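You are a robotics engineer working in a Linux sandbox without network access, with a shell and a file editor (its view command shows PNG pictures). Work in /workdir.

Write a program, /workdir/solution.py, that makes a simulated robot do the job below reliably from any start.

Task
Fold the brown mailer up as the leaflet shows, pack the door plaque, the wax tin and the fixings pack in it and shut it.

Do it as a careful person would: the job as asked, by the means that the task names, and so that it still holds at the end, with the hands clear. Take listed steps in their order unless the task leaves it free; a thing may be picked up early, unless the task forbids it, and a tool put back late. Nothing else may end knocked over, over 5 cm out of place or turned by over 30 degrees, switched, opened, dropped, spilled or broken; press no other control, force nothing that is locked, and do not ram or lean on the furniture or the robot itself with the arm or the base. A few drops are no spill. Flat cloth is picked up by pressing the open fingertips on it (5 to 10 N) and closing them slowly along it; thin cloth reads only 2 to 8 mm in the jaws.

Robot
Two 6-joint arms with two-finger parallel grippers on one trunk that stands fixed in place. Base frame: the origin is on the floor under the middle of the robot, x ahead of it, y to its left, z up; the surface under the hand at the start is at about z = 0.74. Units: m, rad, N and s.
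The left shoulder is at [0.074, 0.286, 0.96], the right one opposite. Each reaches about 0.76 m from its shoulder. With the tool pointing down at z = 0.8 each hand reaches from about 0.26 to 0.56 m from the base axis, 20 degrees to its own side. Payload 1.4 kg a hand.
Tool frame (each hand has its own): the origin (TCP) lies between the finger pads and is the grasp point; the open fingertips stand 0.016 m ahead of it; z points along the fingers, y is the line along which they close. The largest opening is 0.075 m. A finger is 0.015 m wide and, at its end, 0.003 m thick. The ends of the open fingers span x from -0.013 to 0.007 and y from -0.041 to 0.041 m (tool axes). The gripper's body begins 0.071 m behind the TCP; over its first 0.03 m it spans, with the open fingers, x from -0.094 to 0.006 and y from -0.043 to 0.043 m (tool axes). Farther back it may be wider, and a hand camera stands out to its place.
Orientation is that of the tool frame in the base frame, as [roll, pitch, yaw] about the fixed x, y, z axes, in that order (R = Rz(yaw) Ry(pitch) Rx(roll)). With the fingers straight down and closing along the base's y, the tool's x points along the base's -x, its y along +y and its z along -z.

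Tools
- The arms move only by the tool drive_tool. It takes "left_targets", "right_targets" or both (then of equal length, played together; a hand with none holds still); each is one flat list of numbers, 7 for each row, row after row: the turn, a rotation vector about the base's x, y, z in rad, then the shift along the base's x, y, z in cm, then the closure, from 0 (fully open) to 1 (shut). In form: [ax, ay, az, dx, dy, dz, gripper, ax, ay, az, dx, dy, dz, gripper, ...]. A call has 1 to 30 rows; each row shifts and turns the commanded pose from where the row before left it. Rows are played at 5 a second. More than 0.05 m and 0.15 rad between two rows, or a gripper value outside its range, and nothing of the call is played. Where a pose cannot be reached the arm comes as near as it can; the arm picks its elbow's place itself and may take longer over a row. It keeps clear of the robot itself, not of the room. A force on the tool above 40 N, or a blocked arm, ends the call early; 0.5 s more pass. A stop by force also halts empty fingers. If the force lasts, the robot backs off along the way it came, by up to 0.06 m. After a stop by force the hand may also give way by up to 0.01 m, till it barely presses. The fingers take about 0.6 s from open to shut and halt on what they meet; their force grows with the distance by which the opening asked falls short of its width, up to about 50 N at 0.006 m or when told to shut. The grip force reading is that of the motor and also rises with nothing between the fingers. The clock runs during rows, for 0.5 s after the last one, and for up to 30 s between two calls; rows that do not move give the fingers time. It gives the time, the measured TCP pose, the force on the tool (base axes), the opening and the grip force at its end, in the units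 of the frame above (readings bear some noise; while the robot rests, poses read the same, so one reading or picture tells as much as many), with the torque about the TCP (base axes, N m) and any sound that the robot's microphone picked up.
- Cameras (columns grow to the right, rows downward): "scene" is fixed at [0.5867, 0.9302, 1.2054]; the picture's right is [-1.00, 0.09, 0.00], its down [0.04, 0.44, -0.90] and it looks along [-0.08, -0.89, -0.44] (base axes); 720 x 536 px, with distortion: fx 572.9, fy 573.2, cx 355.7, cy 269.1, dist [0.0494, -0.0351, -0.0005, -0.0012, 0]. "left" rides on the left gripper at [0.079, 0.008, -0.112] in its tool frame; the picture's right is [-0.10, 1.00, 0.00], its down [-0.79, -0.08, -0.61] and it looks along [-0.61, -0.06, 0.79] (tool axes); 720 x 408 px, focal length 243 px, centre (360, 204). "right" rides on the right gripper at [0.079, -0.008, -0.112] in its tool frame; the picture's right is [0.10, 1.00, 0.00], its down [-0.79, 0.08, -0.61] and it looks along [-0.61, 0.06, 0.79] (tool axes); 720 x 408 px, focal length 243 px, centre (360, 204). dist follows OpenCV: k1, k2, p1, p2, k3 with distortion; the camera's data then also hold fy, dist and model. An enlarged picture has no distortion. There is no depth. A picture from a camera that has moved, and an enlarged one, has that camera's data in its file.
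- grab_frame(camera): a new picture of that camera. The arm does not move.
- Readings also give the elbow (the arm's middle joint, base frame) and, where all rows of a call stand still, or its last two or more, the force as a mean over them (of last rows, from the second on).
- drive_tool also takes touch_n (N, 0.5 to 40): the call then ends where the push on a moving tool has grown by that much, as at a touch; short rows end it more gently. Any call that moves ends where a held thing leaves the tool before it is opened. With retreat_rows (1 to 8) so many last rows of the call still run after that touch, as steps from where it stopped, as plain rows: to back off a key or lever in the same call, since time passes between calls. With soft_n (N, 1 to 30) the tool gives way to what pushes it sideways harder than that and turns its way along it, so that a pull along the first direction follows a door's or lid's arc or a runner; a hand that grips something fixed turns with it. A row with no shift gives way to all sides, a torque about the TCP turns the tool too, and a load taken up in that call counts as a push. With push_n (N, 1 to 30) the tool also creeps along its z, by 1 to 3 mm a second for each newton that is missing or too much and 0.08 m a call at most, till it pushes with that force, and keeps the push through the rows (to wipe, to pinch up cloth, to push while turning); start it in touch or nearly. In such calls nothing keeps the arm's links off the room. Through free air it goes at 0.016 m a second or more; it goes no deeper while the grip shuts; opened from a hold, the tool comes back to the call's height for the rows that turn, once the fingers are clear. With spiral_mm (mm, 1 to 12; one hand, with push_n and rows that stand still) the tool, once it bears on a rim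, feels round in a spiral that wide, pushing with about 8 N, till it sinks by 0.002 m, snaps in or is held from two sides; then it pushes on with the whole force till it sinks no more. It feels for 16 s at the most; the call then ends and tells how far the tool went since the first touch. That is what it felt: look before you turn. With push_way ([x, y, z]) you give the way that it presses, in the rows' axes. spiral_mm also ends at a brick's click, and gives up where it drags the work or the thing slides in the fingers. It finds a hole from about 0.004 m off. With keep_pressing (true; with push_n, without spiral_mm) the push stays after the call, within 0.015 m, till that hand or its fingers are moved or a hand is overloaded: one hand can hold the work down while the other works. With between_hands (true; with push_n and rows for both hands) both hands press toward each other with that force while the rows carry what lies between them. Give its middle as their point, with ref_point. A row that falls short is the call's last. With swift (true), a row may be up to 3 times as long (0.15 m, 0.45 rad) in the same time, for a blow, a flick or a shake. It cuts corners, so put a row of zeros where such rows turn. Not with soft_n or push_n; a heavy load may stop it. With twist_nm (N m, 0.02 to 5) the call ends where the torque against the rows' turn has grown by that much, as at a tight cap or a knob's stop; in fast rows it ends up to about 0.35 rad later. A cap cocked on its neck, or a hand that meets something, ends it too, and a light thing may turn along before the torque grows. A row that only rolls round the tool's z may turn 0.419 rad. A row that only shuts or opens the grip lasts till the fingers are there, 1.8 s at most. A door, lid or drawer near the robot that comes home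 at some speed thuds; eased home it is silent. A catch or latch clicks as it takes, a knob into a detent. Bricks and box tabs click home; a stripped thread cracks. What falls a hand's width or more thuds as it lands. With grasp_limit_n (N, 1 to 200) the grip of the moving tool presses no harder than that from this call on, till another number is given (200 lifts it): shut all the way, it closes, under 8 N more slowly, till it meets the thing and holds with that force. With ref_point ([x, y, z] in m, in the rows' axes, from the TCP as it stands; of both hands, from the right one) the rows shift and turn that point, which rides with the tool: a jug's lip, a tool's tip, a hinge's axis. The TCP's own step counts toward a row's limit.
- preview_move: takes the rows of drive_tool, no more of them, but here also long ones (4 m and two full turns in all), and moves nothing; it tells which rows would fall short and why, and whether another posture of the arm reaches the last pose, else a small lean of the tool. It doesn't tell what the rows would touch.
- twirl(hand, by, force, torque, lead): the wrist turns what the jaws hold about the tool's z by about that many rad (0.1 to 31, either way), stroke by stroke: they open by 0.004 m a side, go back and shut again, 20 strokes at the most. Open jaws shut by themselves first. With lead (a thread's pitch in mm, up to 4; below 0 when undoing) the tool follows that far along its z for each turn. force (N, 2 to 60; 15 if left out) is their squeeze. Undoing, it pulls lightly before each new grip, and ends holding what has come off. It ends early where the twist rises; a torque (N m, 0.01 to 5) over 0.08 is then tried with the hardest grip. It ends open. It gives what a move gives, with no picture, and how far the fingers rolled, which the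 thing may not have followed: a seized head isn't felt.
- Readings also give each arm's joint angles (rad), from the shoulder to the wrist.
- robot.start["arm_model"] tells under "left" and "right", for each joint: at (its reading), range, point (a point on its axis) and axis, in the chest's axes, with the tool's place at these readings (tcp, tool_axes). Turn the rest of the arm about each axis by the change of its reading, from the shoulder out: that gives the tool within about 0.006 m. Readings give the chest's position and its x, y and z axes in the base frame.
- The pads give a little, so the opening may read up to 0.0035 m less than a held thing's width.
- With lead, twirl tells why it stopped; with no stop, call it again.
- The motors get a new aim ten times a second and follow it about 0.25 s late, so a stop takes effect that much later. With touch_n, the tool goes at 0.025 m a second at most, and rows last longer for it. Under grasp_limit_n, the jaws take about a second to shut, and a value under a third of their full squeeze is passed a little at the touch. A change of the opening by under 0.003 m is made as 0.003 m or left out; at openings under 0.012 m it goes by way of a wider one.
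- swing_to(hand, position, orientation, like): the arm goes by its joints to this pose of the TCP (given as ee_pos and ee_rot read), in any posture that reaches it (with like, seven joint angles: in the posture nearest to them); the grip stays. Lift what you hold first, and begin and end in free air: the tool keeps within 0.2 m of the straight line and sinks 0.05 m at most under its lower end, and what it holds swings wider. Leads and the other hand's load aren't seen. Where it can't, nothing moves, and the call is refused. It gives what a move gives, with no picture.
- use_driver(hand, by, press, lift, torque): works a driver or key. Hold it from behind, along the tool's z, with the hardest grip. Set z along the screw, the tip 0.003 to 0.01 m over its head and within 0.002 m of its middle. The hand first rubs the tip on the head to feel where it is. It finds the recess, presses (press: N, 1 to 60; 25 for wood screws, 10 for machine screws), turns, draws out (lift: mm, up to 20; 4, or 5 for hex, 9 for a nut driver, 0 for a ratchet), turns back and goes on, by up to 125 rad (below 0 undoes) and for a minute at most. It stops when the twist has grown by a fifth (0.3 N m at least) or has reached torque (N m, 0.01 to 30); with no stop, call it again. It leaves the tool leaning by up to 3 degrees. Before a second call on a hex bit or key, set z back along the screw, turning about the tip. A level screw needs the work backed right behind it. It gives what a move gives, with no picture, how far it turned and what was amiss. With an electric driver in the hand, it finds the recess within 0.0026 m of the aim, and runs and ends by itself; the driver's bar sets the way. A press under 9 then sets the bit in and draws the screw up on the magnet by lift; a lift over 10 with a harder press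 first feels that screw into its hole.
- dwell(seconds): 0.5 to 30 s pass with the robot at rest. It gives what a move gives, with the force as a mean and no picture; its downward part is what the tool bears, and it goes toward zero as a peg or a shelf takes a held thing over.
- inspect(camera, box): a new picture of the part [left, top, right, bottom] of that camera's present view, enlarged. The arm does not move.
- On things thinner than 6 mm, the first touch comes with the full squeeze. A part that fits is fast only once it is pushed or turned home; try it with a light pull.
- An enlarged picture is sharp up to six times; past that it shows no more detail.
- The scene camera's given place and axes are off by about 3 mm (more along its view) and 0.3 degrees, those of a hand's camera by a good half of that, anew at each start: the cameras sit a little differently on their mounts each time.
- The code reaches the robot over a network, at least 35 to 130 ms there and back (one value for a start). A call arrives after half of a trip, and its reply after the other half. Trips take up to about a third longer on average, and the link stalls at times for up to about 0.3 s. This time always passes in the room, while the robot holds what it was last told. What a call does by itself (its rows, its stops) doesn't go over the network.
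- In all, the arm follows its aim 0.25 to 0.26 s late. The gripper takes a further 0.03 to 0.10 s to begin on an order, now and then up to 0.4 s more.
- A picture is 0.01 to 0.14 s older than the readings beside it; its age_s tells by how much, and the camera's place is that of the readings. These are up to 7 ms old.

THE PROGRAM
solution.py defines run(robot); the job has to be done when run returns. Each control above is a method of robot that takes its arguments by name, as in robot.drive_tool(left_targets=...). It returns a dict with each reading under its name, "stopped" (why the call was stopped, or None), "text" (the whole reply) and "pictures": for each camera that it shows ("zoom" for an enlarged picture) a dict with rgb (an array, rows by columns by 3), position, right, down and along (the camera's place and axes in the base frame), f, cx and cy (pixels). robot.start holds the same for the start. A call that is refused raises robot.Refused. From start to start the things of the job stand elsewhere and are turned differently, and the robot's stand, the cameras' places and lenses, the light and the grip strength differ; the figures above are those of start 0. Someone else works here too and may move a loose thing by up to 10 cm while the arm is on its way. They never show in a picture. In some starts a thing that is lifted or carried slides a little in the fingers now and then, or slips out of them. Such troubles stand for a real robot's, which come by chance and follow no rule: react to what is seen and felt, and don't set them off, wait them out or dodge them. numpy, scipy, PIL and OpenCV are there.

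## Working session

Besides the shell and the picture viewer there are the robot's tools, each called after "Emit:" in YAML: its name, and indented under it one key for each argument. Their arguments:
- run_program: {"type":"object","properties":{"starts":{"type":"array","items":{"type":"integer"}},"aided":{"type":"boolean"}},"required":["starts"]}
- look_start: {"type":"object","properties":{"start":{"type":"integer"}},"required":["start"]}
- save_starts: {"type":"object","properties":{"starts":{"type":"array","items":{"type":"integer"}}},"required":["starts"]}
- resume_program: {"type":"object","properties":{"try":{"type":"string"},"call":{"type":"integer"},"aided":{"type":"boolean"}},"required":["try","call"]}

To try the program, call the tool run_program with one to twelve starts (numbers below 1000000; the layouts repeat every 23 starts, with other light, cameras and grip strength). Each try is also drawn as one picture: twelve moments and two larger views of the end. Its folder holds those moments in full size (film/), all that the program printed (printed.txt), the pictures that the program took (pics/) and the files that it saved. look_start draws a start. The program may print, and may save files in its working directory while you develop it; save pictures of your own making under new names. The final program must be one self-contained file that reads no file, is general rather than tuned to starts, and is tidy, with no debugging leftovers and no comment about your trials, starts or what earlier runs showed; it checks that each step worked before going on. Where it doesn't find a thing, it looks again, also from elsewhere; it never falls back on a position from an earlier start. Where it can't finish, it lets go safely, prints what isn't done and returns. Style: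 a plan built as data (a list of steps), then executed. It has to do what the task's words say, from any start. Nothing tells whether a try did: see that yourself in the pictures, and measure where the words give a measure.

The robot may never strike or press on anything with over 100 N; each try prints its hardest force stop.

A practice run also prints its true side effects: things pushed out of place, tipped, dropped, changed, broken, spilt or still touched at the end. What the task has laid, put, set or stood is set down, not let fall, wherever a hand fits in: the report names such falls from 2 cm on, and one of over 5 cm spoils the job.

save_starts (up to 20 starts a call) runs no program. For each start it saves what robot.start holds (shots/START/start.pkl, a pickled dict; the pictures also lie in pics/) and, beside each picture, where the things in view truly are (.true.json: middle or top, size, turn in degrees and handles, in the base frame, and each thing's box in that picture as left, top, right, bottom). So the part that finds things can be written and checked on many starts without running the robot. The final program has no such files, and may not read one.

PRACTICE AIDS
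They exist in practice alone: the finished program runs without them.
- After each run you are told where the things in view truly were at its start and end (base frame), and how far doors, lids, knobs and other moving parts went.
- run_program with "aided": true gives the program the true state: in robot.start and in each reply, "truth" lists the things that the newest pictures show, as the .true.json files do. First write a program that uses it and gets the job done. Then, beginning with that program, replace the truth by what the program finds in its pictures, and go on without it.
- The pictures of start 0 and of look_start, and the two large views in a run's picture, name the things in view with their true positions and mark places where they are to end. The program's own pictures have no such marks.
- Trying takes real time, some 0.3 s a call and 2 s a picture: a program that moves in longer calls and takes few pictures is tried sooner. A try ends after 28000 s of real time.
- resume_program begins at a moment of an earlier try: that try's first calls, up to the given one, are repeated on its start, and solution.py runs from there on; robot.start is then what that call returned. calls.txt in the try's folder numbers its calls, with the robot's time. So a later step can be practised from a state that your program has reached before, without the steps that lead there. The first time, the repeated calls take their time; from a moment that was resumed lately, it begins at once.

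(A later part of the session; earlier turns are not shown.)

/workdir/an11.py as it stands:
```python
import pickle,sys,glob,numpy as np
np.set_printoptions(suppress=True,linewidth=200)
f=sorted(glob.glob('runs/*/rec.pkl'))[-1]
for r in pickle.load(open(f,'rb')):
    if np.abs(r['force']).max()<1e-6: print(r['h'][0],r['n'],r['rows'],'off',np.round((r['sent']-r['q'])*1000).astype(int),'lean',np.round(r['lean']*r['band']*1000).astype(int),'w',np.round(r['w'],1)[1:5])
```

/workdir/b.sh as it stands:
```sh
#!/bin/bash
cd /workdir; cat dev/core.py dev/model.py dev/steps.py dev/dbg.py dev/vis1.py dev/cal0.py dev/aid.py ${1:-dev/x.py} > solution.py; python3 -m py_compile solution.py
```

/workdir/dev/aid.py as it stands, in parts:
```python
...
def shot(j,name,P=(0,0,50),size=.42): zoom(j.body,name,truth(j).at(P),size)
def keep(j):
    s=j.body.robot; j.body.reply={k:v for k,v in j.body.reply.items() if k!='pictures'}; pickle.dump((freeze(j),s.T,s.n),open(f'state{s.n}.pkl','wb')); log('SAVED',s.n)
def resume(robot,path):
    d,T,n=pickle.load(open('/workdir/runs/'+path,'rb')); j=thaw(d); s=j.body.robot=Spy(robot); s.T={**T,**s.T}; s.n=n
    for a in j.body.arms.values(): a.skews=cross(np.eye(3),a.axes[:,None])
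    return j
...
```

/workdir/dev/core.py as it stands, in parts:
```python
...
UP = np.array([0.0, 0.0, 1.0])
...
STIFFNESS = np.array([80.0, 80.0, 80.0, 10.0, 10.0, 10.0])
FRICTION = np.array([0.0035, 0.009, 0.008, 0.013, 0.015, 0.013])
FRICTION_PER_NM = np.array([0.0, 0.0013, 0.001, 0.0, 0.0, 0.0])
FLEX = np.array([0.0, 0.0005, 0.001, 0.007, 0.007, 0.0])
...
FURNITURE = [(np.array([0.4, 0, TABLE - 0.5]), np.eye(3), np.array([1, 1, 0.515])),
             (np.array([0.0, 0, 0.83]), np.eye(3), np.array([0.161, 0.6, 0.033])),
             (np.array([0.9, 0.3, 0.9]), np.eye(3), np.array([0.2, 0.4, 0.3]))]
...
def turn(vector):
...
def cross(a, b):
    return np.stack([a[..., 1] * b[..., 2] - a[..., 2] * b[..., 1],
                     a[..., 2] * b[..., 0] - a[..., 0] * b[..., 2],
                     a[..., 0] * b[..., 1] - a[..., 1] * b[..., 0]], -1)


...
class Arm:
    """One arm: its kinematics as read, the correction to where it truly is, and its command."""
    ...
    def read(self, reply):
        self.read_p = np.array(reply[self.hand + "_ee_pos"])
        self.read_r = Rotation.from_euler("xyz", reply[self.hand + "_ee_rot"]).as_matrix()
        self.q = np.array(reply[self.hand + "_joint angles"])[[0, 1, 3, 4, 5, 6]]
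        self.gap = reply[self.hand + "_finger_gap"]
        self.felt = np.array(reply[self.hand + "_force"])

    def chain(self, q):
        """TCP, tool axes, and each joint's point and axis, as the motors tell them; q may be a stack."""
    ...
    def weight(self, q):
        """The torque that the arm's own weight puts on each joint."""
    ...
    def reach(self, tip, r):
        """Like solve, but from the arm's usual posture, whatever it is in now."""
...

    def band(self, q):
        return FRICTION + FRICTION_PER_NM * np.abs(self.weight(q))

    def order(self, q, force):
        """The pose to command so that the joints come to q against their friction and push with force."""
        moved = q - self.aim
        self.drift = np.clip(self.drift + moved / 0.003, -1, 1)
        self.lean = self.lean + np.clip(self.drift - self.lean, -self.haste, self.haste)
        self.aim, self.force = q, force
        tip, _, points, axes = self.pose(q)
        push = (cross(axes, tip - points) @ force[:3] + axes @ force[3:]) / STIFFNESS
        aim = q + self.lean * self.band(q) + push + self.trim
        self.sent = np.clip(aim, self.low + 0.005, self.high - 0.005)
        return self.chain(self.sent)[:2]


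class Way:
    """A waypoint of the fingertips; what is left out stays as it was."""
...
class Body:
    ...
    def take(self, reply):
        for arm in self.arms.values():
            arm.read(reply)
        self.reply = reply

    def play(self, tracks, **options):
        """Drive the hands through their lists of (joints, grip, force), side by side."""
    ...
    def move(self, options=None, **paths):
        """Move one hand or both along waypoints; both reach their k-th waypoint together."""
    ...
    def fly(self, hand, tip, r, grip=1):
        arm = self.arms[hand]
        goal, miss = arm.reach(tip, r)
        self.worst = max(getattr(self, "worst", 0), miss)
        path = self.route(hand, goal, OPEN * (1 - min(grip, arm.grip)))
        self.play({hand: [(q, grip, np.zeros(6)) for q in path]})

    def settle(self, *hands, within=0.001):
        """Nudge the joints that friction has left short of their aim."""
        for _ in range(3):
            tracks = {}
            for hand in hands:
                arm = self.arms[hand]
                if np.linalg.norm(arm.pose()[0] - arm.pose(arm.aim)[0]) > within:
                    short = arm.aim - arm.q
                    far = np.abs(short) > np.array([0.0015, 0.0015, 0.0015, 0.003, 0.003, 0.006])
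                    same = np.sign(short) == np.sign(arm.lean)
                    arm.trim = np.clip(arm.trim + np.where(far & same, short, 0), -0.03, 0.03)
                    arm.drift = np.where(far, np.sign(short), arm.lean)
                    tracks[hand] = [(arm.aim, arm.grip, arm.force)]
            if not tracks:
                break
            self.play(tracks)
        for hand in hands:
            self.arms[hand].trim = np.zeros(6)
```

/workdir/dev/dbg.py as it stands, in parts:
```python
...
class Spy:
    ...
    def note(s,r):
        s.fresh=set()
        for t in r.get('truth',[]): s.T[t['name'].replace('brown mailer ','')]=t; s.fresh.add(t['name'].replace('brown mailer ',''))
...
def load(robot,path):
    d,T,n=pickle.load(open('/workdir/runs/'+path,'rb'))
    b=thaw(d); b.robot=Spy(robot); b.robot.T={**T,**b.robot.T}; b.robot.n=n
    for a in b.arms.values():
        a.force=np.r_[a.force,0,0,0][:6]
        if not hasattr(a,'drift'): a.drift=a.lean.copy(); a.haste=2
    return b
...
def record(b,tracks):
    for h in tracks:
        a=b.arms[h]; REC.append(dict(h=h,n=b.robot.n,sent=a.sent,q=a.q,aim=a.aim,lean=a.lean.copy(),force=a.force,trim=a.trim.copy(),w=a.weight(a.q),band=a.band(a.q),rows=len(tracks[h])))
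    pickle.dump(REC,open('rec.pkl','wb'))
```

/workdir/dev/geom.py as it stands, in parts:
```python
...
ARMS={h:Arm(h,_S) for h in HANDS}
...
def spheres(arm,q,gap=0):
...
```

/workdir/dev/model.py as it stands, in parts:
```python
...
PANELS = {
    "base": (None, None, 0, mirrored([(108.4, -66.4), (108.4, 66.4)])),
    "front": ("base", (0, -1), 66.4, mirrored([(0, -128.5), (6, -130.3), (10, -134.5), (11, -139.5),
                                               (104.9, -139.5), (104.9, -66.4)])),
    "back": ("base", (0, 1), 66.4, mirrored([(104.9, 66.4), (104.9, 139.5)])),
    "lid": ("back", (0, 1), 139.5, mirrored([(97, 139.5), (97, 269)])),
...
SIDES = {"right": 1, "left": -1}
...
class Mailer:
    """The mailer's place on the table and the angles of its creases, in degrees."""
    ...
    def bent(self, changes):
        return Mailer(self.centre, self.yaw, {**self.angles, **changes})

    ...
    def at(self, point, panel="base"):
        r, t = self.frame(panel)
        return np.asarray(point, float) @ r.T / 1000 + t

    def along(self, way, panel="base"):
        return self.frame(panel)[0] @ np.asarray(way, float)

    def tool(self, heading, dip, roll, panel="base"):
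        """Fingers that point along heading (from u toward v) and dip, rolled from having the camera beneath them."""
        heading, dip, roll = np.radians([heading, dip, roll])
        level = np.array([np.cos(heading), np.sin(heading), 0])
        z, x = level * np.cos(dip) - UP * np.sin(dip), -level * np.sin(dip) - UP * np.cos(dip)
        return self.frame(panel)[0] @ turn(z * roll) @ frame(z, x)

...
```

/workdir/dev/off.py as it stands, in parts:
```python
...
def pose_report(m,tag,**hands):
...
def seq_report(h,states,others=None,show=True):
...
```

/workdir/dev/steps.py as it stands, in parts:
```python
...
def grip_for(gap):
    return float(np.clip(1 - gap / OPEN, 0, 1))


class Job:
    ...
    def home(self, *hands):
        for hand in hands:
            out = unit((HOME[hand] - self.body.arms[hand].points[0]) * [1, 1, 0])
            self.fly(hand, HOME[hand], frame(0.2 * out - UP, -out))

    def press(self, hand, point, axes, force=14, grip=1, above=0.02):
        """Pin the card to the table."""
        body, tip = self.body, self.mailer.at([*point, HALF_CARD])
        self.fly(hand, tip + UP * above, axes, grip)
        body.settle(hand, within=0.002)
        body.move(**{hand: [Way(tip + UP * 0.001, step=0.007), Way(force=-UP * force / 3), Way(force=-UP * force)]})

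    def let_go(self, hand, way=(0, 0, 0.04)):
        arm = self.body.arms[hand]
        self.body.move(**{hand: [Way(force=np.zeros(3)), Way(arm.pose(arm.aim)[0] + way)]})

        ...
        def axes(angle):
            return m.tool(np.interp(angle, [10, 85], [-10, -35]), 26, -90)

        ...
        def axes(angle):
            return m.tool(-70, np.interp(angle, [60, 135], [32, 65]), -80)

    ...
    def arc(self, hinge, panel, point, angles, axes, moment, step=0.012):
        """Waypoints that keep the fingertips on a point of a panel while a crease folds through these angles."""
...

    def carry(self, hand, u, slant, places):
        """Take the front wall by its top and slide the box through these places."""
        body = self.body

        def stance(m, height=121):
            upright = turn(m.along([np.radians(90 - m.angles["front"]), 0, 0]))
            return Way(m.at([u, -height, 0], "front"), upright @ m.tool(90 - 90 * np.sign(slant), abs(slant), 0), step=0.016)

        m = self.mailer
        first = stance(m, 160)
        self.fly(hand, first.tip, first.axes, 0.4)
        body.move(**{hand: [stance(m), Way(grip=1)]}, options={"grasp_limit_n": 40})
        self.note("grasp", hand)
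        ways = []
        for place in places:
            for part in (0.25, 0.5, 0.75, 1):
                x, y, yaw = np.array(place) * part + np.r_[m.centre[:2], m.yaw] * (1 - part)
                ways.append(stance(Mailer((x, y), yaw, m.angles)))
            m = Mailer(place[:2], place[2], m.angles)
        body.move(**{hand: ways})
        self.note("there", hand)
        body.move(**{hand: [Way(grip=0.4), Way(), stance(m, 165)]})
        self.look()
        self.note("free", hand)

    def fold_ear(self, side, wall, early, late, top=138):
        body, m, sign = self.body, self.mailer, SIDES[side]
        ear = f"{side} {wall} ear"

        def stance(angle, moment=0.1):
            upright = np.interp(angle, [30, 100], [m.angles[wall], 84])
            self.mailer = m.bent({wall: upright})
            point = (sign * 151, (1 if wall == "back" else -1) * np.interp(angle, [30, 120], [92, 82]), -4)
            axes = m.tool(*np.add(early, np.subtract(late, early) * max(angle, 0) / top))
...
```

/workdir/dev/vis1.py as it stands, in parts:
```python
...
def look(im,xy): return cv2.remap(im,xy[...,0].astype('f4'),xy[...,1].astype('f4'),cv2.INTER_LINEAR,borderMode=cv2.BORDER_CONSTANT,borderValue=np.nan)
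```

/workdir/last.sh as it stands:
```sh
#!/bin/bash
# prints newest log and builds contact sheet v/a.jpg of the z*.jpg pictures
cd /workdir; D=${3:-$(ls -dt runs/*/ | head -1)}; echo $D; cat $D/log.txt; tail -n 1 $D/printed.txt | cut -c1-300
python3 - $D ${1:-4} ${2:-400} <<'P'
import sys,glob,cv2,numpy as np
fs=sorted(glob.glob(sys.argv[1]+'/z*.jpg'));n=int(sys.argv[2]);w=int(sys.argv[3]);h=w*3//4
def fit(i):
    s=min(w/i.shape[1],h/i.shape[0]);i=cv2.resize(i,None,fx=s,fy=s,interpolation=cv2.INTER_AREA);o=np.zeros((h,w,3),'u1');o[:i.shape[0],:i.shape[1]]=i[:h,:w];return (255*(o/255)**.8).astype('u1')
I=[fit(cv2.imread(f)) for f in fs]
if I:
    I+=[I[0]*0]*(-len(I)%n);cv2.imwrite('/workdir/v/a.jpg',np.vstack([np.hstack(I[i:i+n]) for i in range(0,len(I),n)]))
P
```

```bash
cd /workdir && cat > an13.py <<'E'
import pickle,sys,glob,numpy as np
exec(open('dev/core.py').read())
np.set_printoptions(suppress=True,linewidth=200)
C=np.array([5,7,7,8,11.5,9.5]);P=np.array([0,1.3,1.3,8,10,0])
for st in(8,13):
    D=pickle.load(open(f'runs/050_start{st}/D.pkl','rb')); S0=pickle.load(open(f'shots/{st}/start.pkl','rb'))
    for h in('left','right')[:1+(st==8)]:
        A=Arm(h,S0)
        for d in D:
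            if d[0]!=h: continue
            _,k,S,sent,q1,q,w,F=d; r=(sent-q)*1000-S*(C+P*abs(w)); dp=(A.chain(q+r/1000)[0]-A.chain(q)[0])*1000
            if st==8 and h=='left' or abs(r).max()>14: print(st,h[0],k,S[1:4],np.round(r).astype(int),np.round(dp,1),np.round(q[1:4],1))
E
python3 an13.py
```

```text
8 l 0 [-1  1 -1] [-5 -1 -6  3  0  1] [0.9 1.3 1.9] [0.1 1.5 1.4]
8 l 0 [ 1 -1  1] [  1   6 -14   4  -3   2] [ 1.9 -1.4  1.7] [0.2 1.5 1.5]
8 l 0 [-1  1 -1] [-3  3 -8  5  2  0] [1.  1.  1.3] [0.1 1.5 1.4]
8 l 1 [-1 -1 -1] [-5 -5  6 -6 -2 -4] [0.  1.6 0.5] [0.1 1.4 1.1]
8 l 1 [1 1 1] [ -2  -2   2 -12   6  -6] [2.6 1.1 0.7] [0.2 1.4 1.2]
8 l 1 [-1 -1 -1] [-4  4 -5  1  1  4] [ 1.2  1.1 -0. ] [0.1 1.4 1.1]
8 l 2 [ 1 -1  1] [-3  2 -4 -3  4  1] [2.3 1.2 0.9] [0.2 1.5 0.9]
8 l 2 [-1  1 -1] [ 0 -7  5 -5 -3 -1] [-0.4 -0.2  1.7] [0.2 1.6 0.8]
8 l 2 [ 1 -1  1] [-4 -3 -2 -6  0 -3] [2.2 1.1 2.5] [0.2 1.5 0.9]
8 l 3 [1 1 1] [ -5   5 -11  -4  -1  -1] [4.  1.9 2.6] [0.3 1.8 0.2]
8 l 3 [-1 -1 -1] [ 5  2  0  1 -1  4] [-0.5 -2.7 -0.9] [0.2 1.8 0.2]
8 l 3 [1 1 1] [ -5   3 -12   0  -4  -1] [3.4 1.5 3.4] [0.3 1.8 0.2]
8 l 4 [1 1 1] [ -2   9 -36   3  -2  -2] [ 5.7 -1.   7.6] [0.8 1.  0.6]
8 l 4 [-1 -1 -1] [ -2   1 -18  15  -1   5] [0.3 0.9 4.1] [0.8 1.  0.5]
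8 l 4 [1 1 1] [  0   5 -28   5   3  -4] [ 3.8 -0.8  7.3] [0.8 1.  0.6]
8 l 5 [-1 -1 -1] [ -5  15 -22  29   3  -1] [-1.   3.9 -4.8] [0.8 0.5 0.9]
8 l 5 [1 1 1] [ -1  33 -70  24  -5   3] [ 4.2 -2.1  3.4] [0.8 0.6 1. ]
8 l 5 [-1 -1 -1] [ 0 -6 18 -3  6  1] [-0.9  1.2 -2.8] [0.8 0.5 1. ]
8 l 6 [ 1  1 -1] [ 3  2 -6 -2  6  7] [ 2.  -0.4  1.1] [0.2 1.8 0.7]
8 l 6 [-1 -1  1] [ 2  2 -4 -6 -5  1] [ 1.8 -1.6  1.3] [0.1 1.7 0.8]
8 l 6 [ 1  1 -1] [ 1  4 -7  2  3  9] [ 1.6 -0.   0.6] [0.2 1.8 0.7]
8 l 7 [ 1  1 -1] [-2  2 -7  6 -5  0] [0.8 0.1 1.3] [ 0.2  2.1 -0.2]
8 l 7 [-1 -1  1] [ 2 -6  1 -4  1  2] [-0.  -0.8  3.1] [ 0.1  2.  -0.1]
8 l 7 [ 1  1 -1] [ 0  5 -4 -6  0  1] [ 1.9 -0.3  0.6] [ 0.2  2.1 -0.2]
8 l 8 [ 1 -1 -1] [-5 -2  5 -6 -6 -4] [ 0.9  1.4 -0. ] [0.8 0.7 1.4]
8 l 8 [-1  1  1] [  0  10 -39  18   4   3] [2.1 0.3 5.3] [0.7 0.7 1.5]
8 l 8 [ 1 -1 -1] [ 2  5 -9  5  3  3] [ 0.3 -0.6  0.1] [0.7 0.7 1.4]
8 r 5 [1 1 1] [ -1   8 -30  11  -1   3] [2.9 0.6 4.6] [0.8 0.9 1.1]
8 r 8 [-1 -1 -1] [  2  25 -50  25  -2   1] [1.9 1.6 1.4] [0.6 0.7 1.4]
8 r 8 [1 1 1] [  3  -4 -21   2   2   1] [1.9 1.5 7.3] [0.7 0.7 1.5]
13 l 4 [1 1 1] [  2   4 -16 -11   0   0] [ 4.3 -2.9  5.1] [0.8 1.  0.6]
13 l 4 [1 1 1] [  2   5 -21   8   3   4] [ 1.9 -1.8  4.5] [0.8 1.  0.6]
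13 l 5 [-1 -1 -1] [  2   8 -14  18   1   2] [-1.7 -0.8 -2.1] [0.8 0.5 0.9]
13 l 8 [ 1 -1 -1] [  1 -13  25  -9   5   5] [-1.7  0.6 -0.6] [0.8 0.6 1.4]
13 l 8 [-1  1  1] [  0 -12  12 -15  -1  -2] [ 1.2 -0.3  2.5] [0.7 0.7 1.5]
13 l 8 [ 1 -1 -1] [ -1 -10  23  -7  -2  -1] [-2.   0.6 -1.6] [0.8 0.6 1.4]
```

```bash
cd /workdir && python3 - <<'E'
s=open('dev/core.py').read()
s=s.replace('FRICTION = np.array([0.0035, 0.009, 0.008, 0.013, 0.015, 0.013])','FRICTION = np.array([0.0045, 0.007, 0.007, 0.009, 0.012, 0.0105])')
s=s.replace('FRICTION_PER_NM = np.array([0.0, 0.0013, 0.001, 0.0, 0.0, 0.0])','FRICTION_PER_NM = np.array([0.001, 0.0013, 0.0013, 0.008, 0.008, 0.008])')
s=s.replace('''    def band(self, q):
        return FRICTION + FRICTION_PER_NM * np.abs(self.weight(q))
''','''    def band(self, q, push=0.0):
        return FRICTION + FRICTION_PER_NM * np.abs(push - self.weight(q))
''')
s=s.replace('''        push = (cross(axes, tip - points) @ force[:3] + axes @ force[3:]) / STIFFNESS
        aim = q + self.lean * self.band(q) + push + self.trim''','''        push = cross(axes, tip - points) @ force[:3] + axes @ force[3:]
        aim = q + self.lean * self.band(q, push) + push / STIFFNESS + self.trim''')
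s=s.replace('np.array([0.161, 0.6, 0.033])','np.array([0.172, 0.6, 0.043])')
s=s.replace('''    def settle(self''','''    def sync(self, hand):
        """Rows only add to the command, so it is set outright now and then."""
        arm = self.arms[hand]
        arm.command = arm.order(arm.aim, arm.force)
        self.take(self.robot.swing_to(hand=hand, position=arm.command[0].tolist(), like=np.insert(arm.sent, 2, 0).tolist(),
                                      orientation=Rotation.from_matrix(arm.command[1]).as_euler("xyz").tolist()))
        record(self, {hand: []})

    def settle(self''')
s=s.replace('''        self.play({hand: [(q, grip, np.zeros(6)) for q in path]})
''','''        self.play({hand: [(q, grip, np.zeros(6)) for q in path]})
        self.sync(hand)
''')
open('dev/core.py','w').write(s)
E
cat > dev/x.py <<'E'
def run(robot):
    j=resume(robot,'049_start8/state157.pkl'); b=j.body; b.worst=0; b.obstacles=[]
    j.press('left',(-40,-10),j.mailer.tool(20,65,0),force=16); j.note('hold','left')
    j.fold_ear('right','back',(188,21,-62),(166,37,-52))
    j.fold_ear('right','front',(180,29,-50),(195,28,-58),128)
    j.let_go('left',(0,.03,.12)); j.note('end'); shot(j,'end'); keep(j)
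E
./b.sh
```

```text
(no output)
```

Emit:
resume_program:
  try: "049_start8"
  call: 157
  aided: true

```text
start 8: the program ran to its end; ended at 448 s after 27 calls; force stops 0; side effects: none; picture: runs/051_start8/film.png
truly, at the start (base frame, m): brown mailer middle [0.376, 0.112, 0.741], turned -59.0 degrees; door plaque middle [0.474, -0.234, 0.765], turned 93.0 degrees; brown mailer inside top [0.38, 0.114, 0.743], turned -59.0 degrees; wax tin middle [0.394, -0.234, 0.765], turned 90.0 degrees; fixings pack middle [0.314, -0.234, 0.765], turned 85.0 degrees; order board middle [0.394, -0.234, 0.748], turned 90.0 degrees; brown mailer front wall middle [0.288, 0.059, 0.741], turned to 0.0 degrees (shut 90.0, open 0.0); brown mailer right front ear middle [0.359, -0.056, 0.741], turned to -0.0 degrees (shut 90.0, open 0.0); brown mailer left front ear middle [0.22, 0.175, 0.741], turned to -0.0 degrees (shut 90.0, open 0.0); brown mailer right outer wall middle [0.451, -0.012, 0.741], turned to 0.0 degrees (shut 90.0, open 0.0); brown mailer back wall middle [0.465, 0.165, 0.741], turned to -0.0 degrees (shut 90.0, open 0.0); brown mailer left outer wall middle [0.301, 0.236, 0.741], turned to 0.0 degrees (shut 90.0, open 0.0); brown mailer right wall top middle [0.472, -0.046, 0.741], turned to 0.0 degrees (shut 90.0, open 0.0); brown mailer left wall top middle [0.281, 0.27, 0.741], turned to 0.0 degrees (shut 90.0, open 0.0); brown mailer right back ear middle [0.533, 0.049, 0.741], turned to 0.0 degrees (shut 90.0, open 0.0); brown mailer right inner wall middle [0.492, -0.08, 0.741], turned to 0.0 degrees (shut 90.0, open 0.0)
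truly, at the end (base frame, m): brown mailer middle [0.381, 0.31, 0.741], turned -88.0 degrees; door plaque middle [0.474, -0.234, 0.765], turned 93.0 degrees; brown mailer inside top [0.385, 0.31, 0.743], turned -88.0 degrees; fixings pack middle [0.314, -0.234, 0.765], turned 85.0 degrees; brown mailer right wall top middle [0.388, 0.125, 0.742], turned to -0.0 degrees (shut 90.0, open 0.0); brown mailer right outer wall middle [0.387, 0.165, 0.742], turned to 0.0 degrees (shut 90.0, open 0.0); brown mailer right front ear middle [0.336, 0.196, 0.784], turned to 76.2 degrees (shut 90.0, open 0.0); brown mailer right inner wall middle [0.389, 0.086, 0.742], turned to -0.0 degrees (shut 90.0, open 0.0); brown mailer right back ear middle [0.438, 0.201, 0.785], turned to 77.7 degrees (shut 90.0, open 0.0); brown mailer left front ear middle [0.329, 0.412, 0.784], turned to 92.1 degrees (shut 90.0, open 0.0); brown mailer left back ear middle [0.43, 0.422, 0.785], turned to 81.0 degrees (shut 90.0, open 0.0); brown mailer left lid wing middle [0.486, 0.439, 0.873], turned to 0.0 degrees (shut 90.0, open 0.0); brown mailer front wall middle [0.304, 0.307, 0.776], turned to 71.9 degrees (shut 90.0, open 0.0); brown mailer lid middle [0.49, 0.314, 0.872], turned to 10.0 degrees (shut 90.0, open 0.0); brown mailer left outer wall middle [0.376, 0.455, 0.742], turned to 0.1 degrees (shut 90.0, open 0.0); brown mailer back wall middle [0.462, 0.313, 0.775], turned to 67.3 degrees (shut 90.0, open 0.0)
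truly, parts that move: brown mailer front wall turns from 90 (shut) to 0 (open) degrees: 0 at the start, 0 to 78.4 on the way, 71.9 at the end; brown mailer right front ear turns from 90 (shut) to 0 (open) degrees: -0 at the start, -0 to 130.5 on the way, 76.2 at the end; brown mailer left front ear turns from 90 (shut) to 0 (open) degrees: -0 at the start, -0 to 156.3 on the way, 92.1 at the end; brown mailer right outer wall turns from 90 (shut) to 0 (open) degrees: 0 at the start, 0 to 0 on the way, 0 at the end; brown mailer back wall turns from 90 (shut) to 0 (open) degrees: -0 at the start, -0 to 77.4 on the way, 67.3 at the end; brown mailer left outer wall turns from 90 (shut) to 0 (open) degrees: 0 at the start, 0 to 0.1 on the way, 0.1 at the end; brown mailer right wall top turns from 90 (shut) to 0 (open) degrees: 0 at the start, 0 to 0 on the way, -0 at the end; brown mailer left wall top turns from 90 (shut) to 0 (open) degrees: 0 at the start, 0 to 0 on the way, -0 at the end
```

```bash
cd /workdir && ./last.sh 3 500; python3 an11.py; tail -n 24 runs/051*/calls.txt | tr '\n' ';'
```

```text
runs/051_start8/
#162 t395 hold L[-39,-15,4] e[1,-5,1] F[-1,-1,20] | front=72 back=73 RBE=-1 LFE=92 LBE=81 | 381,310,-87.9  
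#169 t409 behind R[150,96,25] e[0,2,2] F[2,-1,1] | front=72 back=73 RBE=1 LFE=92 LBE=81 | 381,310,-87.9  
#170 t412 half R[109,17,30] e[-7,-9,3] F[0,-1,-1] | front=72 back=73 RBE=87 LFE=92 LBE=81 | 381,310,-87.9  
#172 t421 top R[72,40,29] e[-1,6,10] F[3,-2,1] | front=72 back=68 RBE=135 LFE=92 LBE=81 | 381,310,-87.9  
#174 t424 free R[152,27,37] e[1,-1,-6] F[0,1,-1] | front=72 back=67 RBE=78 LFE=92 LBE=81 | 381,310,-87.9  
#177 t430 behind R[152,-92,24] e[1,1,1] F[0,-1,0] | front=72 back=67 RBE=78 LFE=92 LBE=81 | 381,310,-87.9  
#178 t433 half R[113,-22,36] e[-4,3,9] F[3,-1,0] | front=76 back=67 RFE=83 RBE=78 LFE=92 LBE=81 | 381,310,-87.9  
#180 t442 top R[74,-36,25] e[-5,-6,6] F[2,-1,1] | front=72 back=67 RFE=130 RBE=78 LFE=92 LBE=81 | 381,310,-87.9  
#182 t445 free R[152,-25,40] e[2,0,-3] F[0,1,-2] | front=72 back=67 RFE=76 RBE=78 LFE=92 LBE=81 | 381,310,-88.1  
#183 t448 end | front=72 lid=10 RFE=76 RBE=78 LFE=92 LBE=81 | 381,310,-88.1  
SAVED 184
l 158 15 off [  6  11 -14  16  15  20] lean [  4  16 -12  11  13  11] w [6.9 3.5 0.2 0.2]
l 159 0 off [  6  11 -14  15   8  10] lean [  4  16 -12  11  13  11] w [6.9 3.5 0.2 0.2]
l 160 1 off [  5 -19 -12   7 -17   8] lean [  4 -16 -12  11 -13  11] w [6.9 3.6 0.2 0.2]
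l 161 1 off [  5 -22 -10  -8 -11   8] lean [  4 -16 -12 -11 -13  11] w [7.  3.6 0.2 0.2]
r 164 23 off [  4  28  -7  33 -20 -30] lean [  4  23   5  18 -14 -11] w [12.2  5.   1.2  0.2]
r 165 0 off [  4  27  -7  32 -15 -20] lean [  4  23   5  18 -14 -11] w [12.2  5.   1.2  0.2]
r 166 2 off [  5 -39  15 -49  13  12] lean [  4 -22  13 -18  14  11] w [11.8  4.6  1.1  0.2]
r 167 1 off [  5 -32   6 -35   5   7] lean [  4 -22  13 -18  14  11] w [11.8  4.7  1.2  0.2]
r 168 1 off [  5  11 -23  12 -22   1] lean [  4  22 -13  18 -14  11] w [11.8  4.7  1.2  0.2]
r 169 1 off [  5  15 -23  14 -27 -14] lean [  4  22 -13  18 -14 -11] w [11.9  4.7  1.2  0.2]
r 174 11 off [ -6 -32   8   0 -20 -13] lean [ -4 -20  13 -12 -13 -11] w [10.3  4.3  1.3  0.1]
r 175 12 off [ -1  17 -15  20  12  12] lean [ -1  18 -11  20  13  11] w [8.4 3.3 1.4 0.1]
r 176 0 off [ -1  17 -14  15   9   9] lean [ -1  18 -11  20  13  11] w [8.4 3.3 1.3 0.1]
r 177 2 off [ -3  20 -14  24 -17 -13] lean [ -4  18 -11  20 -13 -11] w [8.7 3.3 1.3 0.1]
r 182 11 off [ -6 -22   7  20 -24 -16] lean [ -4 -20  12  19 -13 -11] w [9.8 4.2 1.2 0.2]
l 183 12 off [ -7 -19 -20  22  -7  -9] lean [ -4 -16 -13  10 -13 -11] w [6.7 4.6 0.1 0.2]
161 393.6 s drive_tool;162 395.2 s drive_tool;163 402.6 s drive_tool;164 404.2 s drive_tool;165 405.1 s swing_to;166 406.2 s drive_tool;167 407.1 s drive_tool;168 408.1 s drive_tool;169 408.9 s drive_tool;170 411.8 s drive_tool;171 414.1 s drive_tool;172 420.7 s dwell;173 420.9 s inspect;174 423.8 s drive_tool;175 428.4 s drive_tool;176 429.4 s swing_to;177 430.4 s drive_tool;178 433.4 s drive_tool;179 435.2 s drive_tool;180 441.9 s dwell;181 442.0 s inspect;182 444.9 s drive_tool;183 448.0 s drive_tool;184 448.1 s inspect;
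```

```bash
cd /workdir && cat > o1.py <<'E'
exec(open('dev/off.py').read())
A={'back':68,'lid':10,'front':88}; A.update({e:82 for e in PANELS if 'ear' in e})
def hold(m,h,u,slant):
    tip=m.at([u,-121,0],'front'); R=m.tool(90-90*np.sign(slant),abs(slant),0)
    for dz in(0,.05): pose_report(m,f'hold{dz}',**{h:(tip+UP*dz,R,3,('front',))})
    return spheres(ARMS[h],ARMS[h].reach(tip,R)[0],3)[0]
def up_states(m,side,x,v=-30):
    s=SIDES[side]; st=[]
    for o in(5,30,60,91):
        k=m.bent({side+' outer':o}); t=o/91
        st.append((k,k.at([s*238,v,-4],side+' inner'),m.tool(*(np.array(x[:3])*(1-t)+np.array(x[3:])*t)),0,(side+' inner',)))
    return st
def roll_states(m,side,x):
    "x: heading,dip,lean at 0 / 90 / 180, v"
    s=SIDES[side]; st=[]; K=np.reshape(x[:6],(3,2))
    for t in(0,45,90,120,150,178):
        k=m.bent({side+' outer':90,side+' top':min(t,90),side+' inner':max(t-90,0),'back':np.interp(t,[30,90],[70,88])})
        dip,lean=[np.interp(t,[0,90,150],c) for c in K.T]
        R=turn(m.along([np.radians(lean),0,0]))@m.tool(90+90*s,dip,s*90)
        f=k.at([s*236,x[6],-3],side+' inner'); g=0
        if t>=90: g=min(70,abs((m.axes.T@(f-m.centre))[0]*1000-s*111))
        y=R[:,1]*np.sign(R[:,1]@m.along([s,0,0])); st.append((k,f+y*g/2000,R,g,(side+' inner',side+' outer',side+' top')))
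    return st
if __name__=='__main__':
  m=Mailer((.385,.35),-88).bent(A); H=hold(m,'left',-45,77)
  seq_report('right',up_states(m,'right',(175,30,90,175,40,90)),H)
  for c in((.37,.15),(.39,.14)):
    m=Mailer(c,-90).bent(A).bent({'right outer':53}); H=hold(m,'right',50,-65)
    print('left up'); seq_report('left',up_states(m,'left',(15,30,-90,5,50,-90)),H)
    print('left roll'); seq_report('left',roll_states(m,'left',(55,10,80,20,90,22,-15)),H)
    m=m.bent({'left outer':90,'left top':90,'left inner':90}); H=hold(m,'left',-50,65)
    print('right roll'); seq_report('right',roll_states(m,'right',(45,10,80,20,90,22,-15)),H)
E
python3 o1.py
```

```text
hold0          | L: q[-0.3,0.2,2.3,0.7,1.4,-1.9] lim5:0.17 
hold0.05       | L: q[-0.3,0.1,2.2,0.9,1.4,-1.9] lim5:0.17 
    0 [ 0.6  1.   1.9 -0.5  0.8  1. ] {'right inner': 4, 'table': 14}
    1 [ 0.7  0.8  1.8 -0.3  0.9  1. ] {'right inner': 3}
    2 [ 0.8  0.8  1.6 -0.   1.   1.1] {'right inner': 11}
    3 [0.9 0.9 1.2 0.2 1.1 1.1] {'right inner': 13}
hold0          | R: q[1.0,0.7,1.6,0.5,1.3,-0.5] right_inner=6
hold0.05       | R: q[1.0,0.6,1.5,0.6,1.3,-0.5] 
left up
    0 [-0.7  1.1  1.6  1.2  0.7 -0.8] {'left inner': 4, 'table': 14}
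    1 [-0.7  0.8  1.7  1.2  0.8 -0.7] {'left inner': 3}
    2 [-0.5  0.5  1.8  1.1  0.8 -0.5] {'left inner': 8}
    3 [-0.3  0.4  2.   1.   0.9 -0.2] {'left inner': 13}
left roll
    0 [-0.2  0.3  2.   0.8  0.9 -0.3] {'left inner': 12}
    1 [0.  0.1 2.2 0.5 1.2 0. ] {'left inner': 12}
    2 [0.1 0.1 2.4 0.3 1.4 0.1] {'tuck': -3, 'left front ear': 0, 'left wing': 6, 'lid': 7}
    3 [0.2 0.2 2.4 0.2 1.5 0.2] {'tuck': -12, 'left front ear': -2, 'left outer': 7, 'left top': 8}
    4 [0.2 0.2 2.4 0.1 1.6 0.2] {'tuck': -5, 'left front ear': -3, 'left outer': 1, 'left top': 2}
    5 [0.2 0.2 2.5 0.1 1.6 0.2] {'tuck': -4, 'left front ear': -3, 'left outer': 2, 'left top': 3}
hold0          | L: q[0.2,0.1,2.4,0.5,1.1,-1.3] 
hold0.05       | L: q[0.2,-0.0,2.3,0.7,1.1,-1.3] 
right roll
    0 [0.6 0.4 2.  0.1 1.  0.7] {'right inner': 13}
    1 [0.8 0.5 1.7 0.4 1.4 0.8] {'right inner': 12}
    2 [0.9 0.6 1.6 0.5 1.7 0.8] {'right front ear': 0, 'right wing': 6, 'lid': 7, 'tuck': 10}
    3 [0.9 0.7 1.6 0.6 1.8 0.9] {'right front ear': -2, 'right outer': 7, 'right top': 8, 'right inner': 11}
    4 [0.9 0.8 1.5 0.6 1.9 0.9] {'right front ear': -3, 'right outer': 1, 'right top': 2, 'right inner': 8}
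    5 [0.9 0.8 1.6 0.6 1.9 0.9] {'right front ear': -3, 'right outer': 2, 'right top': 3, 'right inner': 4}
hold0          | R: q[0.9,0.7,1.6,0.5,1.3,-0.6] right_inner=6
hold0.05       | R: q[0.9,0.6,1.5,0.7,1.3,-0.6] 
left up
    0 [-0.7  1.1  1.5  1.1  0.7 -0.7] {'left inner': 4, 'table': 14}
    1 [-0.6  0.8  1.7  1.1  0.7 -0.6] {'left inner': 3}
    2 [-0.4  0.6  1.8  1.1  0.8 -0.4] {'left inner': 8}
    3 [-0.2  0.4  1.9  0.9  0.9 -0.2] {'left inner': 13}
left roll
    0 [-0.2  0.3  1.9  0.8  0.9 -0.2] {'left inner': 12}
    1 [0.1 0.2 2.1 0.5 1.2 0.1] {'left inner': 12}
    2 [0.2 0.2 2.3 0.3 1.5 0.1] {'tuck': -3, 'left front ear': 0, 'left wing': 6, 'lid': 7}
    3 [0.2 0.2 2.3 0.2 1.6 0.2] {'tuck': -12, 'left front ear': -2, 'left outer': 7, 'left top': 8}
    4 [0.2 0.3 2.3 0.1 1.7 0.2] {'tuck': -5, 'left front ear': -3, 'left outer': 1, 'left top': 2}
    5 [0.2 0.3 2.4 0.1 1.6 0.2] {'tuck': -4, 'left front ear': -3, 'left outer': 2, 'left top': 3}
hold0          | L: q[0.3,0.2,2.3,0.5,1.1,-1.3] 
hold0.05       | L: q[0.3,0.1,2.2,0.7,1.1,-1.3] 
right roll
    0 [0.5 0.4 1.9 0.2 1.  0.6] {'right inner': 13}
    1 [0.7 0.5 1.7 0.4 1.4 0.7] {'right inner': 12}
    2 [0.8 0.7 1.6 0.5 1.7 0.8] {'right front ear': 0, 'right wing': 6, 'lid': 7, 'tuck': 10}
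    3 [0.9 0.7 1.5 0.6 1.8 0.8] {'right front ear': -2, 'right outer': 7, 'right top': 8, 'right inner': 11}
    4 [0.9 0.8 1.5 0.6 1.9 0.8] {'right front ear': -3, 'right outer': 1, 'right top': 2, 'right inner': 8}
    5 [0.9 0.8 1.6 0.5 1.9 0.8] {'right front ear': -3, 'right outer': 2, 'right top': 3, 'right inner': 4}
```

```bash
cd /workdir && python3 - <<'E'
s=open('dev/core.py').read()
s=s.replace('''                    tracks[hand] = [(arm.aim, arm.grip, arm.force)]
''','''                    tracks[hand] = [(arm.aim, arm.grip, arm.force)] * 2
''')
s=s.replace('''        """Nudge the joints that friction has left short of their aim."""
''','''        """Nudge the joints that friction has left short of their aim."""
        self.take(self.robot.dwell(seconds=0.5))
''')
open('dev/core.py','w').write(s)
s=open('dev/steps.py').read()
a=s.index('    def carry'); b=s.index('    def fold_ear')
s=s[:a]+'''    def on_front(self, m, height=121, lift=0.0, press=0.0):
        """The holding hand's waypoint on the front wall."""
        _, u, slant = self.holder
        upright = turn(m.along([np.radians(90 - m.angles["front"]), 0, 0]))
        tip = m.at([u, -height, 0], "front") + UP * lift + m.along([0, 0.133 - np.sqrt(0.133 ** 2 - lift ** 2), 0])
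        return Way(tip, upright @ m.tool(90 - 90 * np.sign(slant), abs(slant), 0), force=-UP * press, step=0.014)

    def take_front(self, hand, u, slant):
        """Take the front wall by its top and stand it upright."""
        body, m, self.holder = self.body, self.mailer, (hand, u, slant)
        first = self.on_front(m, 165)
        self.fly(hand, first.tip, first.axes, 0.5)
        body.move(**{hand: [self.on_front(m)]})
        body.settle(hand, within=0.003)
        body.move(**{hand: [Way(grip=1)]}, options={"grasp_limit_n": 40})
        self.mailer = m.bent({"front": 87})
        body.move(**{hand: [self.on_front(self.mailer)]})
        self.note("grasp", hand)

    def slide(self, *places):
        """Slide the box by its front wall through these places."""
        m, ways = self.mailer, []
        for place in places:
            for part in (0.25, 0.5, 0.75, 1):
                x, y, yaw = np.array(place) * part + np.r_[m.centre[:2], m.yaw] * (1 - part)
                ways.append(self.on_front(Mailer((x, y), yaw, m.angles)))
            m = Mailer(place[:2], place[2], m.angles)
        self.mailer = m
        self.body.move(**{self.holder[0]: ways})
        self.note("there", self.holder[0])

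    def drop_front(self):
        hand = self.holder[0]
        self.body.move(**{hand: [self.on_front(self.mailer), Way(grip=0.5), Way(), self.on_front(self.mailer, 170)]})
        self.look()
        self.note("free", hand)

    def raise_side(self, side):
        """Tip the box up by its front wall, slip a finger under the side and push that up."""
        body, m, sign, holder = self.body, self.mailer, SIDES[side], self.holder[0]
        wall, panel, point = side + " outer", side + " inner", (sign * 238, -30, -4)

        def axes(angle):
            return m.tool(90 + sign * np.interp(angle, [0, 90], [78, 85]), np.interp(angle, [0, 90], [30, 42]), sign * 90)

        under = m.at([sign * 238, -30, 9])
        self.fly(side, under + m.along([sign * 0.05, -0.005, 0.015]), axes(0))
        body.move(**{holder: [self.on_front(m, lift=0.025), self.on_front(m, lift=0.05)]})
        body.move(**{side: [Way(under + m.along([sign * 0.03, 0, 0.002])), Way(under)]})
        self.note("under", side, holder)
        shot(self, "under", size=0.6)
        body.move(**{holder: [self.on_front(m, lift=0.025), self.on_front(m), self.on_front(m, press=5)],
                     side: self.arc(wall, panel, point, (5, 8, 10), axes, 0.1)})
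        self.note("down", side, holder)
        body.move(**{side: self.arc(wall, panel, point, np.linspace(20, 88, 6), axes, 0.2, step=0.014)})
        body.take(body.robot.dwell(seconds=6))
        self.note("up", side, holder)
        shot(self, "up", size=0.6)
        ways = self.arc(wall, panel, point, (75, 60, 42), axes, 0, step=0.016)
        body.move(**{side: ways + [Way(ways[-1].tip + m.along([sign * 0.04, 0, 0]))]})
        self.look()
        self.note("free", side)

    def roll_over(self, side, v=-12, gap=0.056):
        """Push the inner wall over the top with one finger, straddle the side, and pinch the tabs home."""
        body, m, sign = self.body, self.mailer, SIDES[side]
        wall, out = side + " outer", m.along([sign, 0, 0])

        def axes(fold):
            lean = np.interp(fold, [0, 90], [10, 22])
            return turn(m.along([np.radians(lean), 0, 0])) @ m.tool(90 + 90 * sign, np.interp(fold, [-45, 0, 80], [42, 62, 90]), sign * 90)

        def stance(fold, moment=0.2):
            bent = m.bent({wall: min(90 + fold, 90), side + " top": max(fold, 0)})
            r, panel = axes(fold), side + " inner"
            across = r[:, 1] * np.sign(r[:, 1] @ out) * gap / 2
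            force = bent.along(UP, panel) * moment / np.interp(fold, [0, 10], [0.124, 0.051])
            return Way(bent.at([sign * 232, v, -4], panel) + across, r, force=np.r_[force, cross(-across, force)], step=0.01)

        def astride(u, w, grip, force=0):
            return Way(m.at([sign * u, v, w]), axes(90), grip, -UP * force, step=0.008)

        start = m.angles[wall] - 90
        first = stance(start - 8, 0)
        self.fly(side, first.tip + out * 0.045, first.axes, grip_for(gap))
        body.move(**{side: [first] + [stance(fold) for fold in np.linspace(start + 5, 0, 4)]})
        self.note("upright", side)
        body.move(**{side: [stance(fold) for fold in (10, 25, 40)]})
        self.note("40", side)
        body.move(**{side: [stance(fold) for fold in (55, 70, 82)]})
        self.note("82", side)
        shot(self, "82", size=0.4)
        body.move(**{side: [astride(87, 70, None, 3), astride(86, 50, None, 3)]})
        self.note("50", side)
        body.move(**{side: [astride(85, 26, None, 2)]})
        self.note("26", side)
        shot(self, "26", size=0.4)
        body.move(**{side: [astride(95, 24, grip_for(0.032))]})
        self.note("32", side)
        body.move(**{side: [astride(105, 24, 1)]}, options={"grasp_limit_n": 30})
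        body.take(body.robot.dwell(seconds=3))
        self.note("shut", side)
        shot(self, "shut", size=0.4)
        body.move(**{side: [Way(grip=0.6), Way(), Way(astride(105, 24, 1).tip - axes(90)[:, 2] * 0.08)]})
        self.look()
        self.note("free", side)

'''+s[b:]
open('dev/steps.py','w').write(s)
E
cat > dev/x.py <<'E'
def run(robot):
    j=resume(robot,'051_start8/state184.pkl'); b=j.body; b.worst=0; b.obstacles=[]
    j.take_front('left',-45,77); j.slide((.385,.35,-87)); j.raise_side('right'); j.home('right'); j.slide((.38,.145,-90)); j.drop_front(); j.let_go('left',(0,.15,.04)); keep(j)
    j.take_front('right',45,-68); j.raise_side('left'); keep(j); j.roll_over('left'); shot(j,'end'); keep(j)
E
./b.sh
```

```text
(no output)
```

Emit:
resume_program:
  try: "051_start8"
  call: 184
  aided: true

```text
start 8: the program crashed; ended at 547 s after 46 calls; force stops 1, the hardest at 46 N; side effects: mailer front is still touched; mailer left inner is still touched; picture: runs/052_start8/film.png
truly, at the start (base frame, m): brown mailer middle [0.376, 0.112, 0.741], turned -59.0 degrees; door plaque middle [0.474, -0.234, 0.765], turned 93.0 degrees; brown mailer inside top [0.38, 0.114, 0.743], turned -59.0 degrees; wax tin middle [0.394, -0.234, 0.765], turned 90.0 degrees; fixings pack middle [0.314, -0.234, 0.765], turned 85.0 degrees; order board middle [0.394, -0.234, 0.748], turned 90.0 degrees; brown mailer front wall middle [0.288, 0.059, 0.741], turned to 0.0 degrees (shut 90.0, open 0.0); brown mailer right front ear middle [0.359, -0.056, 0.741], turned to -0.0 degrees (shut 90.0, open 0.0); brown mailer left front ear middle [0.22, 0.175, 0.741], turned to -0.0 degrees (shut 90.0, open 0.0); brown mailer right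 outer wall middle [0.451, -0.012, 0.741], turned to 0.0 degrees (shut 90.0, open 0.0); brown mailer back wall middle [0.465, 0.165, 0.741], turned to -0.0 degrees (shut 90.0, open 0.0); brown mailer left outer wall middle [0.301, 0.236, 0.741], turned to 0.0 degrees (shut 90.0, open 0.0); brown mailer right wall top middle [0.472, -0.046, 0.741], turned to 0.0 degrees (shut 90.0, open 0.0); brown mailer left wall top middle [0.281, 0.27, 0.741], turned to 0.0 degrees (shut 90.0, open 0.0); brown mailer right back ear middle [0.533, 0.049, 0.741], turned to 0.0 degrees (shut 90.0, open 0.0); brown mailer right inner wall middle [0.492, -0.08, 0.741], turned to 0.0 degrees (shut 90.0, open 0.0)
truly, at the end (base frame, m): brown mailer middle [0.386, 0.145, 0.741], turned -90.0 degrees; brown mailer inside top [0.39, 0.145, 0.743], turned -90.0 degrees; wax tin middle [0.394, -0.234, 0.765], turned 90.0 degrees; fixings pack middle [0.314, -0.234, 0.765], turned 85.0 degrees; brown mailer left wall top middle [0.385, 0.25, 0.818], turned to 12.2 degrees (shut 90.0, open 0.0); brown mailer left inner wall middle [0.385, 0.214, 0.814], turned to 87.5 degrees (shut 90.0, open 0.0); brown mailer left front ear middle [0.342, 0.234, 0.778], turned to 120.3 degrees (shut 90.0, open 0.0); brown mailer left outer wall middle [0.385, 0.252, 0.778], turned to 91.6 degrees (shut 90.0, open 0.0); brown mailer front wall middle [0.317, 0.145, 0.778], turned to 86.1 degrees (shut 90.0, open 0.0); brown mailer right front ear middle [0.347, 0.035, 0.779], turned to 81.3 degrees (shut 90.0, open 0.0); brown mailer left back ear middle [0.438, 0.248, 0.786], turned to 94.1 degrees (shut 90.0, open 0.0); brown mailer right outer wall middle [0.386, 0.008, 0.764], turned to 38.5 degrees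 (shut 90.0, open 0.0); brown mailer right wall top middle [0.386, -0.023, 0.789], turned to 1.2 degrees (shut 90.0, open 0.0); brown mailer right back ear middle [0.439, 0.034, 0.786], turned to 78.6 degrees (shut 90.0, open 0.0); brown mailer left lid wing middle [0.496, 0.269, 0.872], turned to -0.0 degrees (shut 90.0, open 0.0); brown mailer back wall middle [0.466, 0.145, 0.775], turned to 66.8 degrees (shut 90.0, open 0.0)
truly, parts that move: brown mailer front wall turns from 90 (shut) to 0 (open) degrees: 0 at the start, 0 to 87.4 on the way, 86.1 at the end; brown mailer right front ear turns from 90 (shut) to 0 (open) degrees: -0 at the start, -0 to 130.5 on the way, 81.3 at the end; brown mailer left front ear turns from 90 (shut) to 0 (open) degrees: -0 at the start, -0 to 125.4 on the way, 120.3 at the end; brown mailer right outer wall turns from 90 (shut) to 0 (open) degrees: 0 at the start, 0 to 82.2 on the way, 38.5 at the end; brown mailer back wall turns from 90 (shut) to 0 (open) degrees: -0 at the start, -0 to 72.9 on the way, 66.8 at the end; brown mailer left outer wall turns from 90 (shut) to 0 (open) degrees: 0 at the start, 0 to 91.8 on the way, 91.6 at the end; brown mailer right wall top turns from 90 (shut) to 0 (open) degrees: 0 at the start, 0 to 8.2 on the way, 1.2 at the end; brown mailer left wall top turns from 90 (shut) to 0 (open) degrees: 0 at the start, 0 to 33 on the way, 12.2 at the end
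Traceback (most recent call last):
  File "solution.py", line 983, in run
    j.take_front('right',45,-68); j.raise_side('left'); keep(j); j.roll_over('left'); shot(j,'end'); keep(j)
                                                                 ~~~~~~~~~~~^^^^^^^^
  File "solution.py", line 781, in roll_over
    body.move(**{side: [astride(85, 26, None, 2)]})
    ~~~~~~~~~^^^^^^^^^^^^^^^^^^^^^^^^^^^^^^^^^^^^^^
  File "solution.py", line 271, in move
    self.play({hand: sum(self.trace(hand, ways, counts), []) for hand, ways in paths.items()}, **(options or {}))
    ~~~~~~~~~^^^^^^^^^^^^^^^^^^^^^^^^^^^^^^^^^^^^^^^^^^^^^^^^^^^^^^^^^^^^^^^^^^^^^^^^^^^^^^^^^^^^^^^^^^^^^^^^^^^^
  File "solution.py", line 236, in play
    raise Trouble("the move was stopped: " + self.reply["stopped"])
<run_path>.Trouble: the move was stopped: stopped in row 4 (left hand): the force on the tool passed its limit at 46 N (the readings are from after the stop); the commanded pose is now the measured one
```

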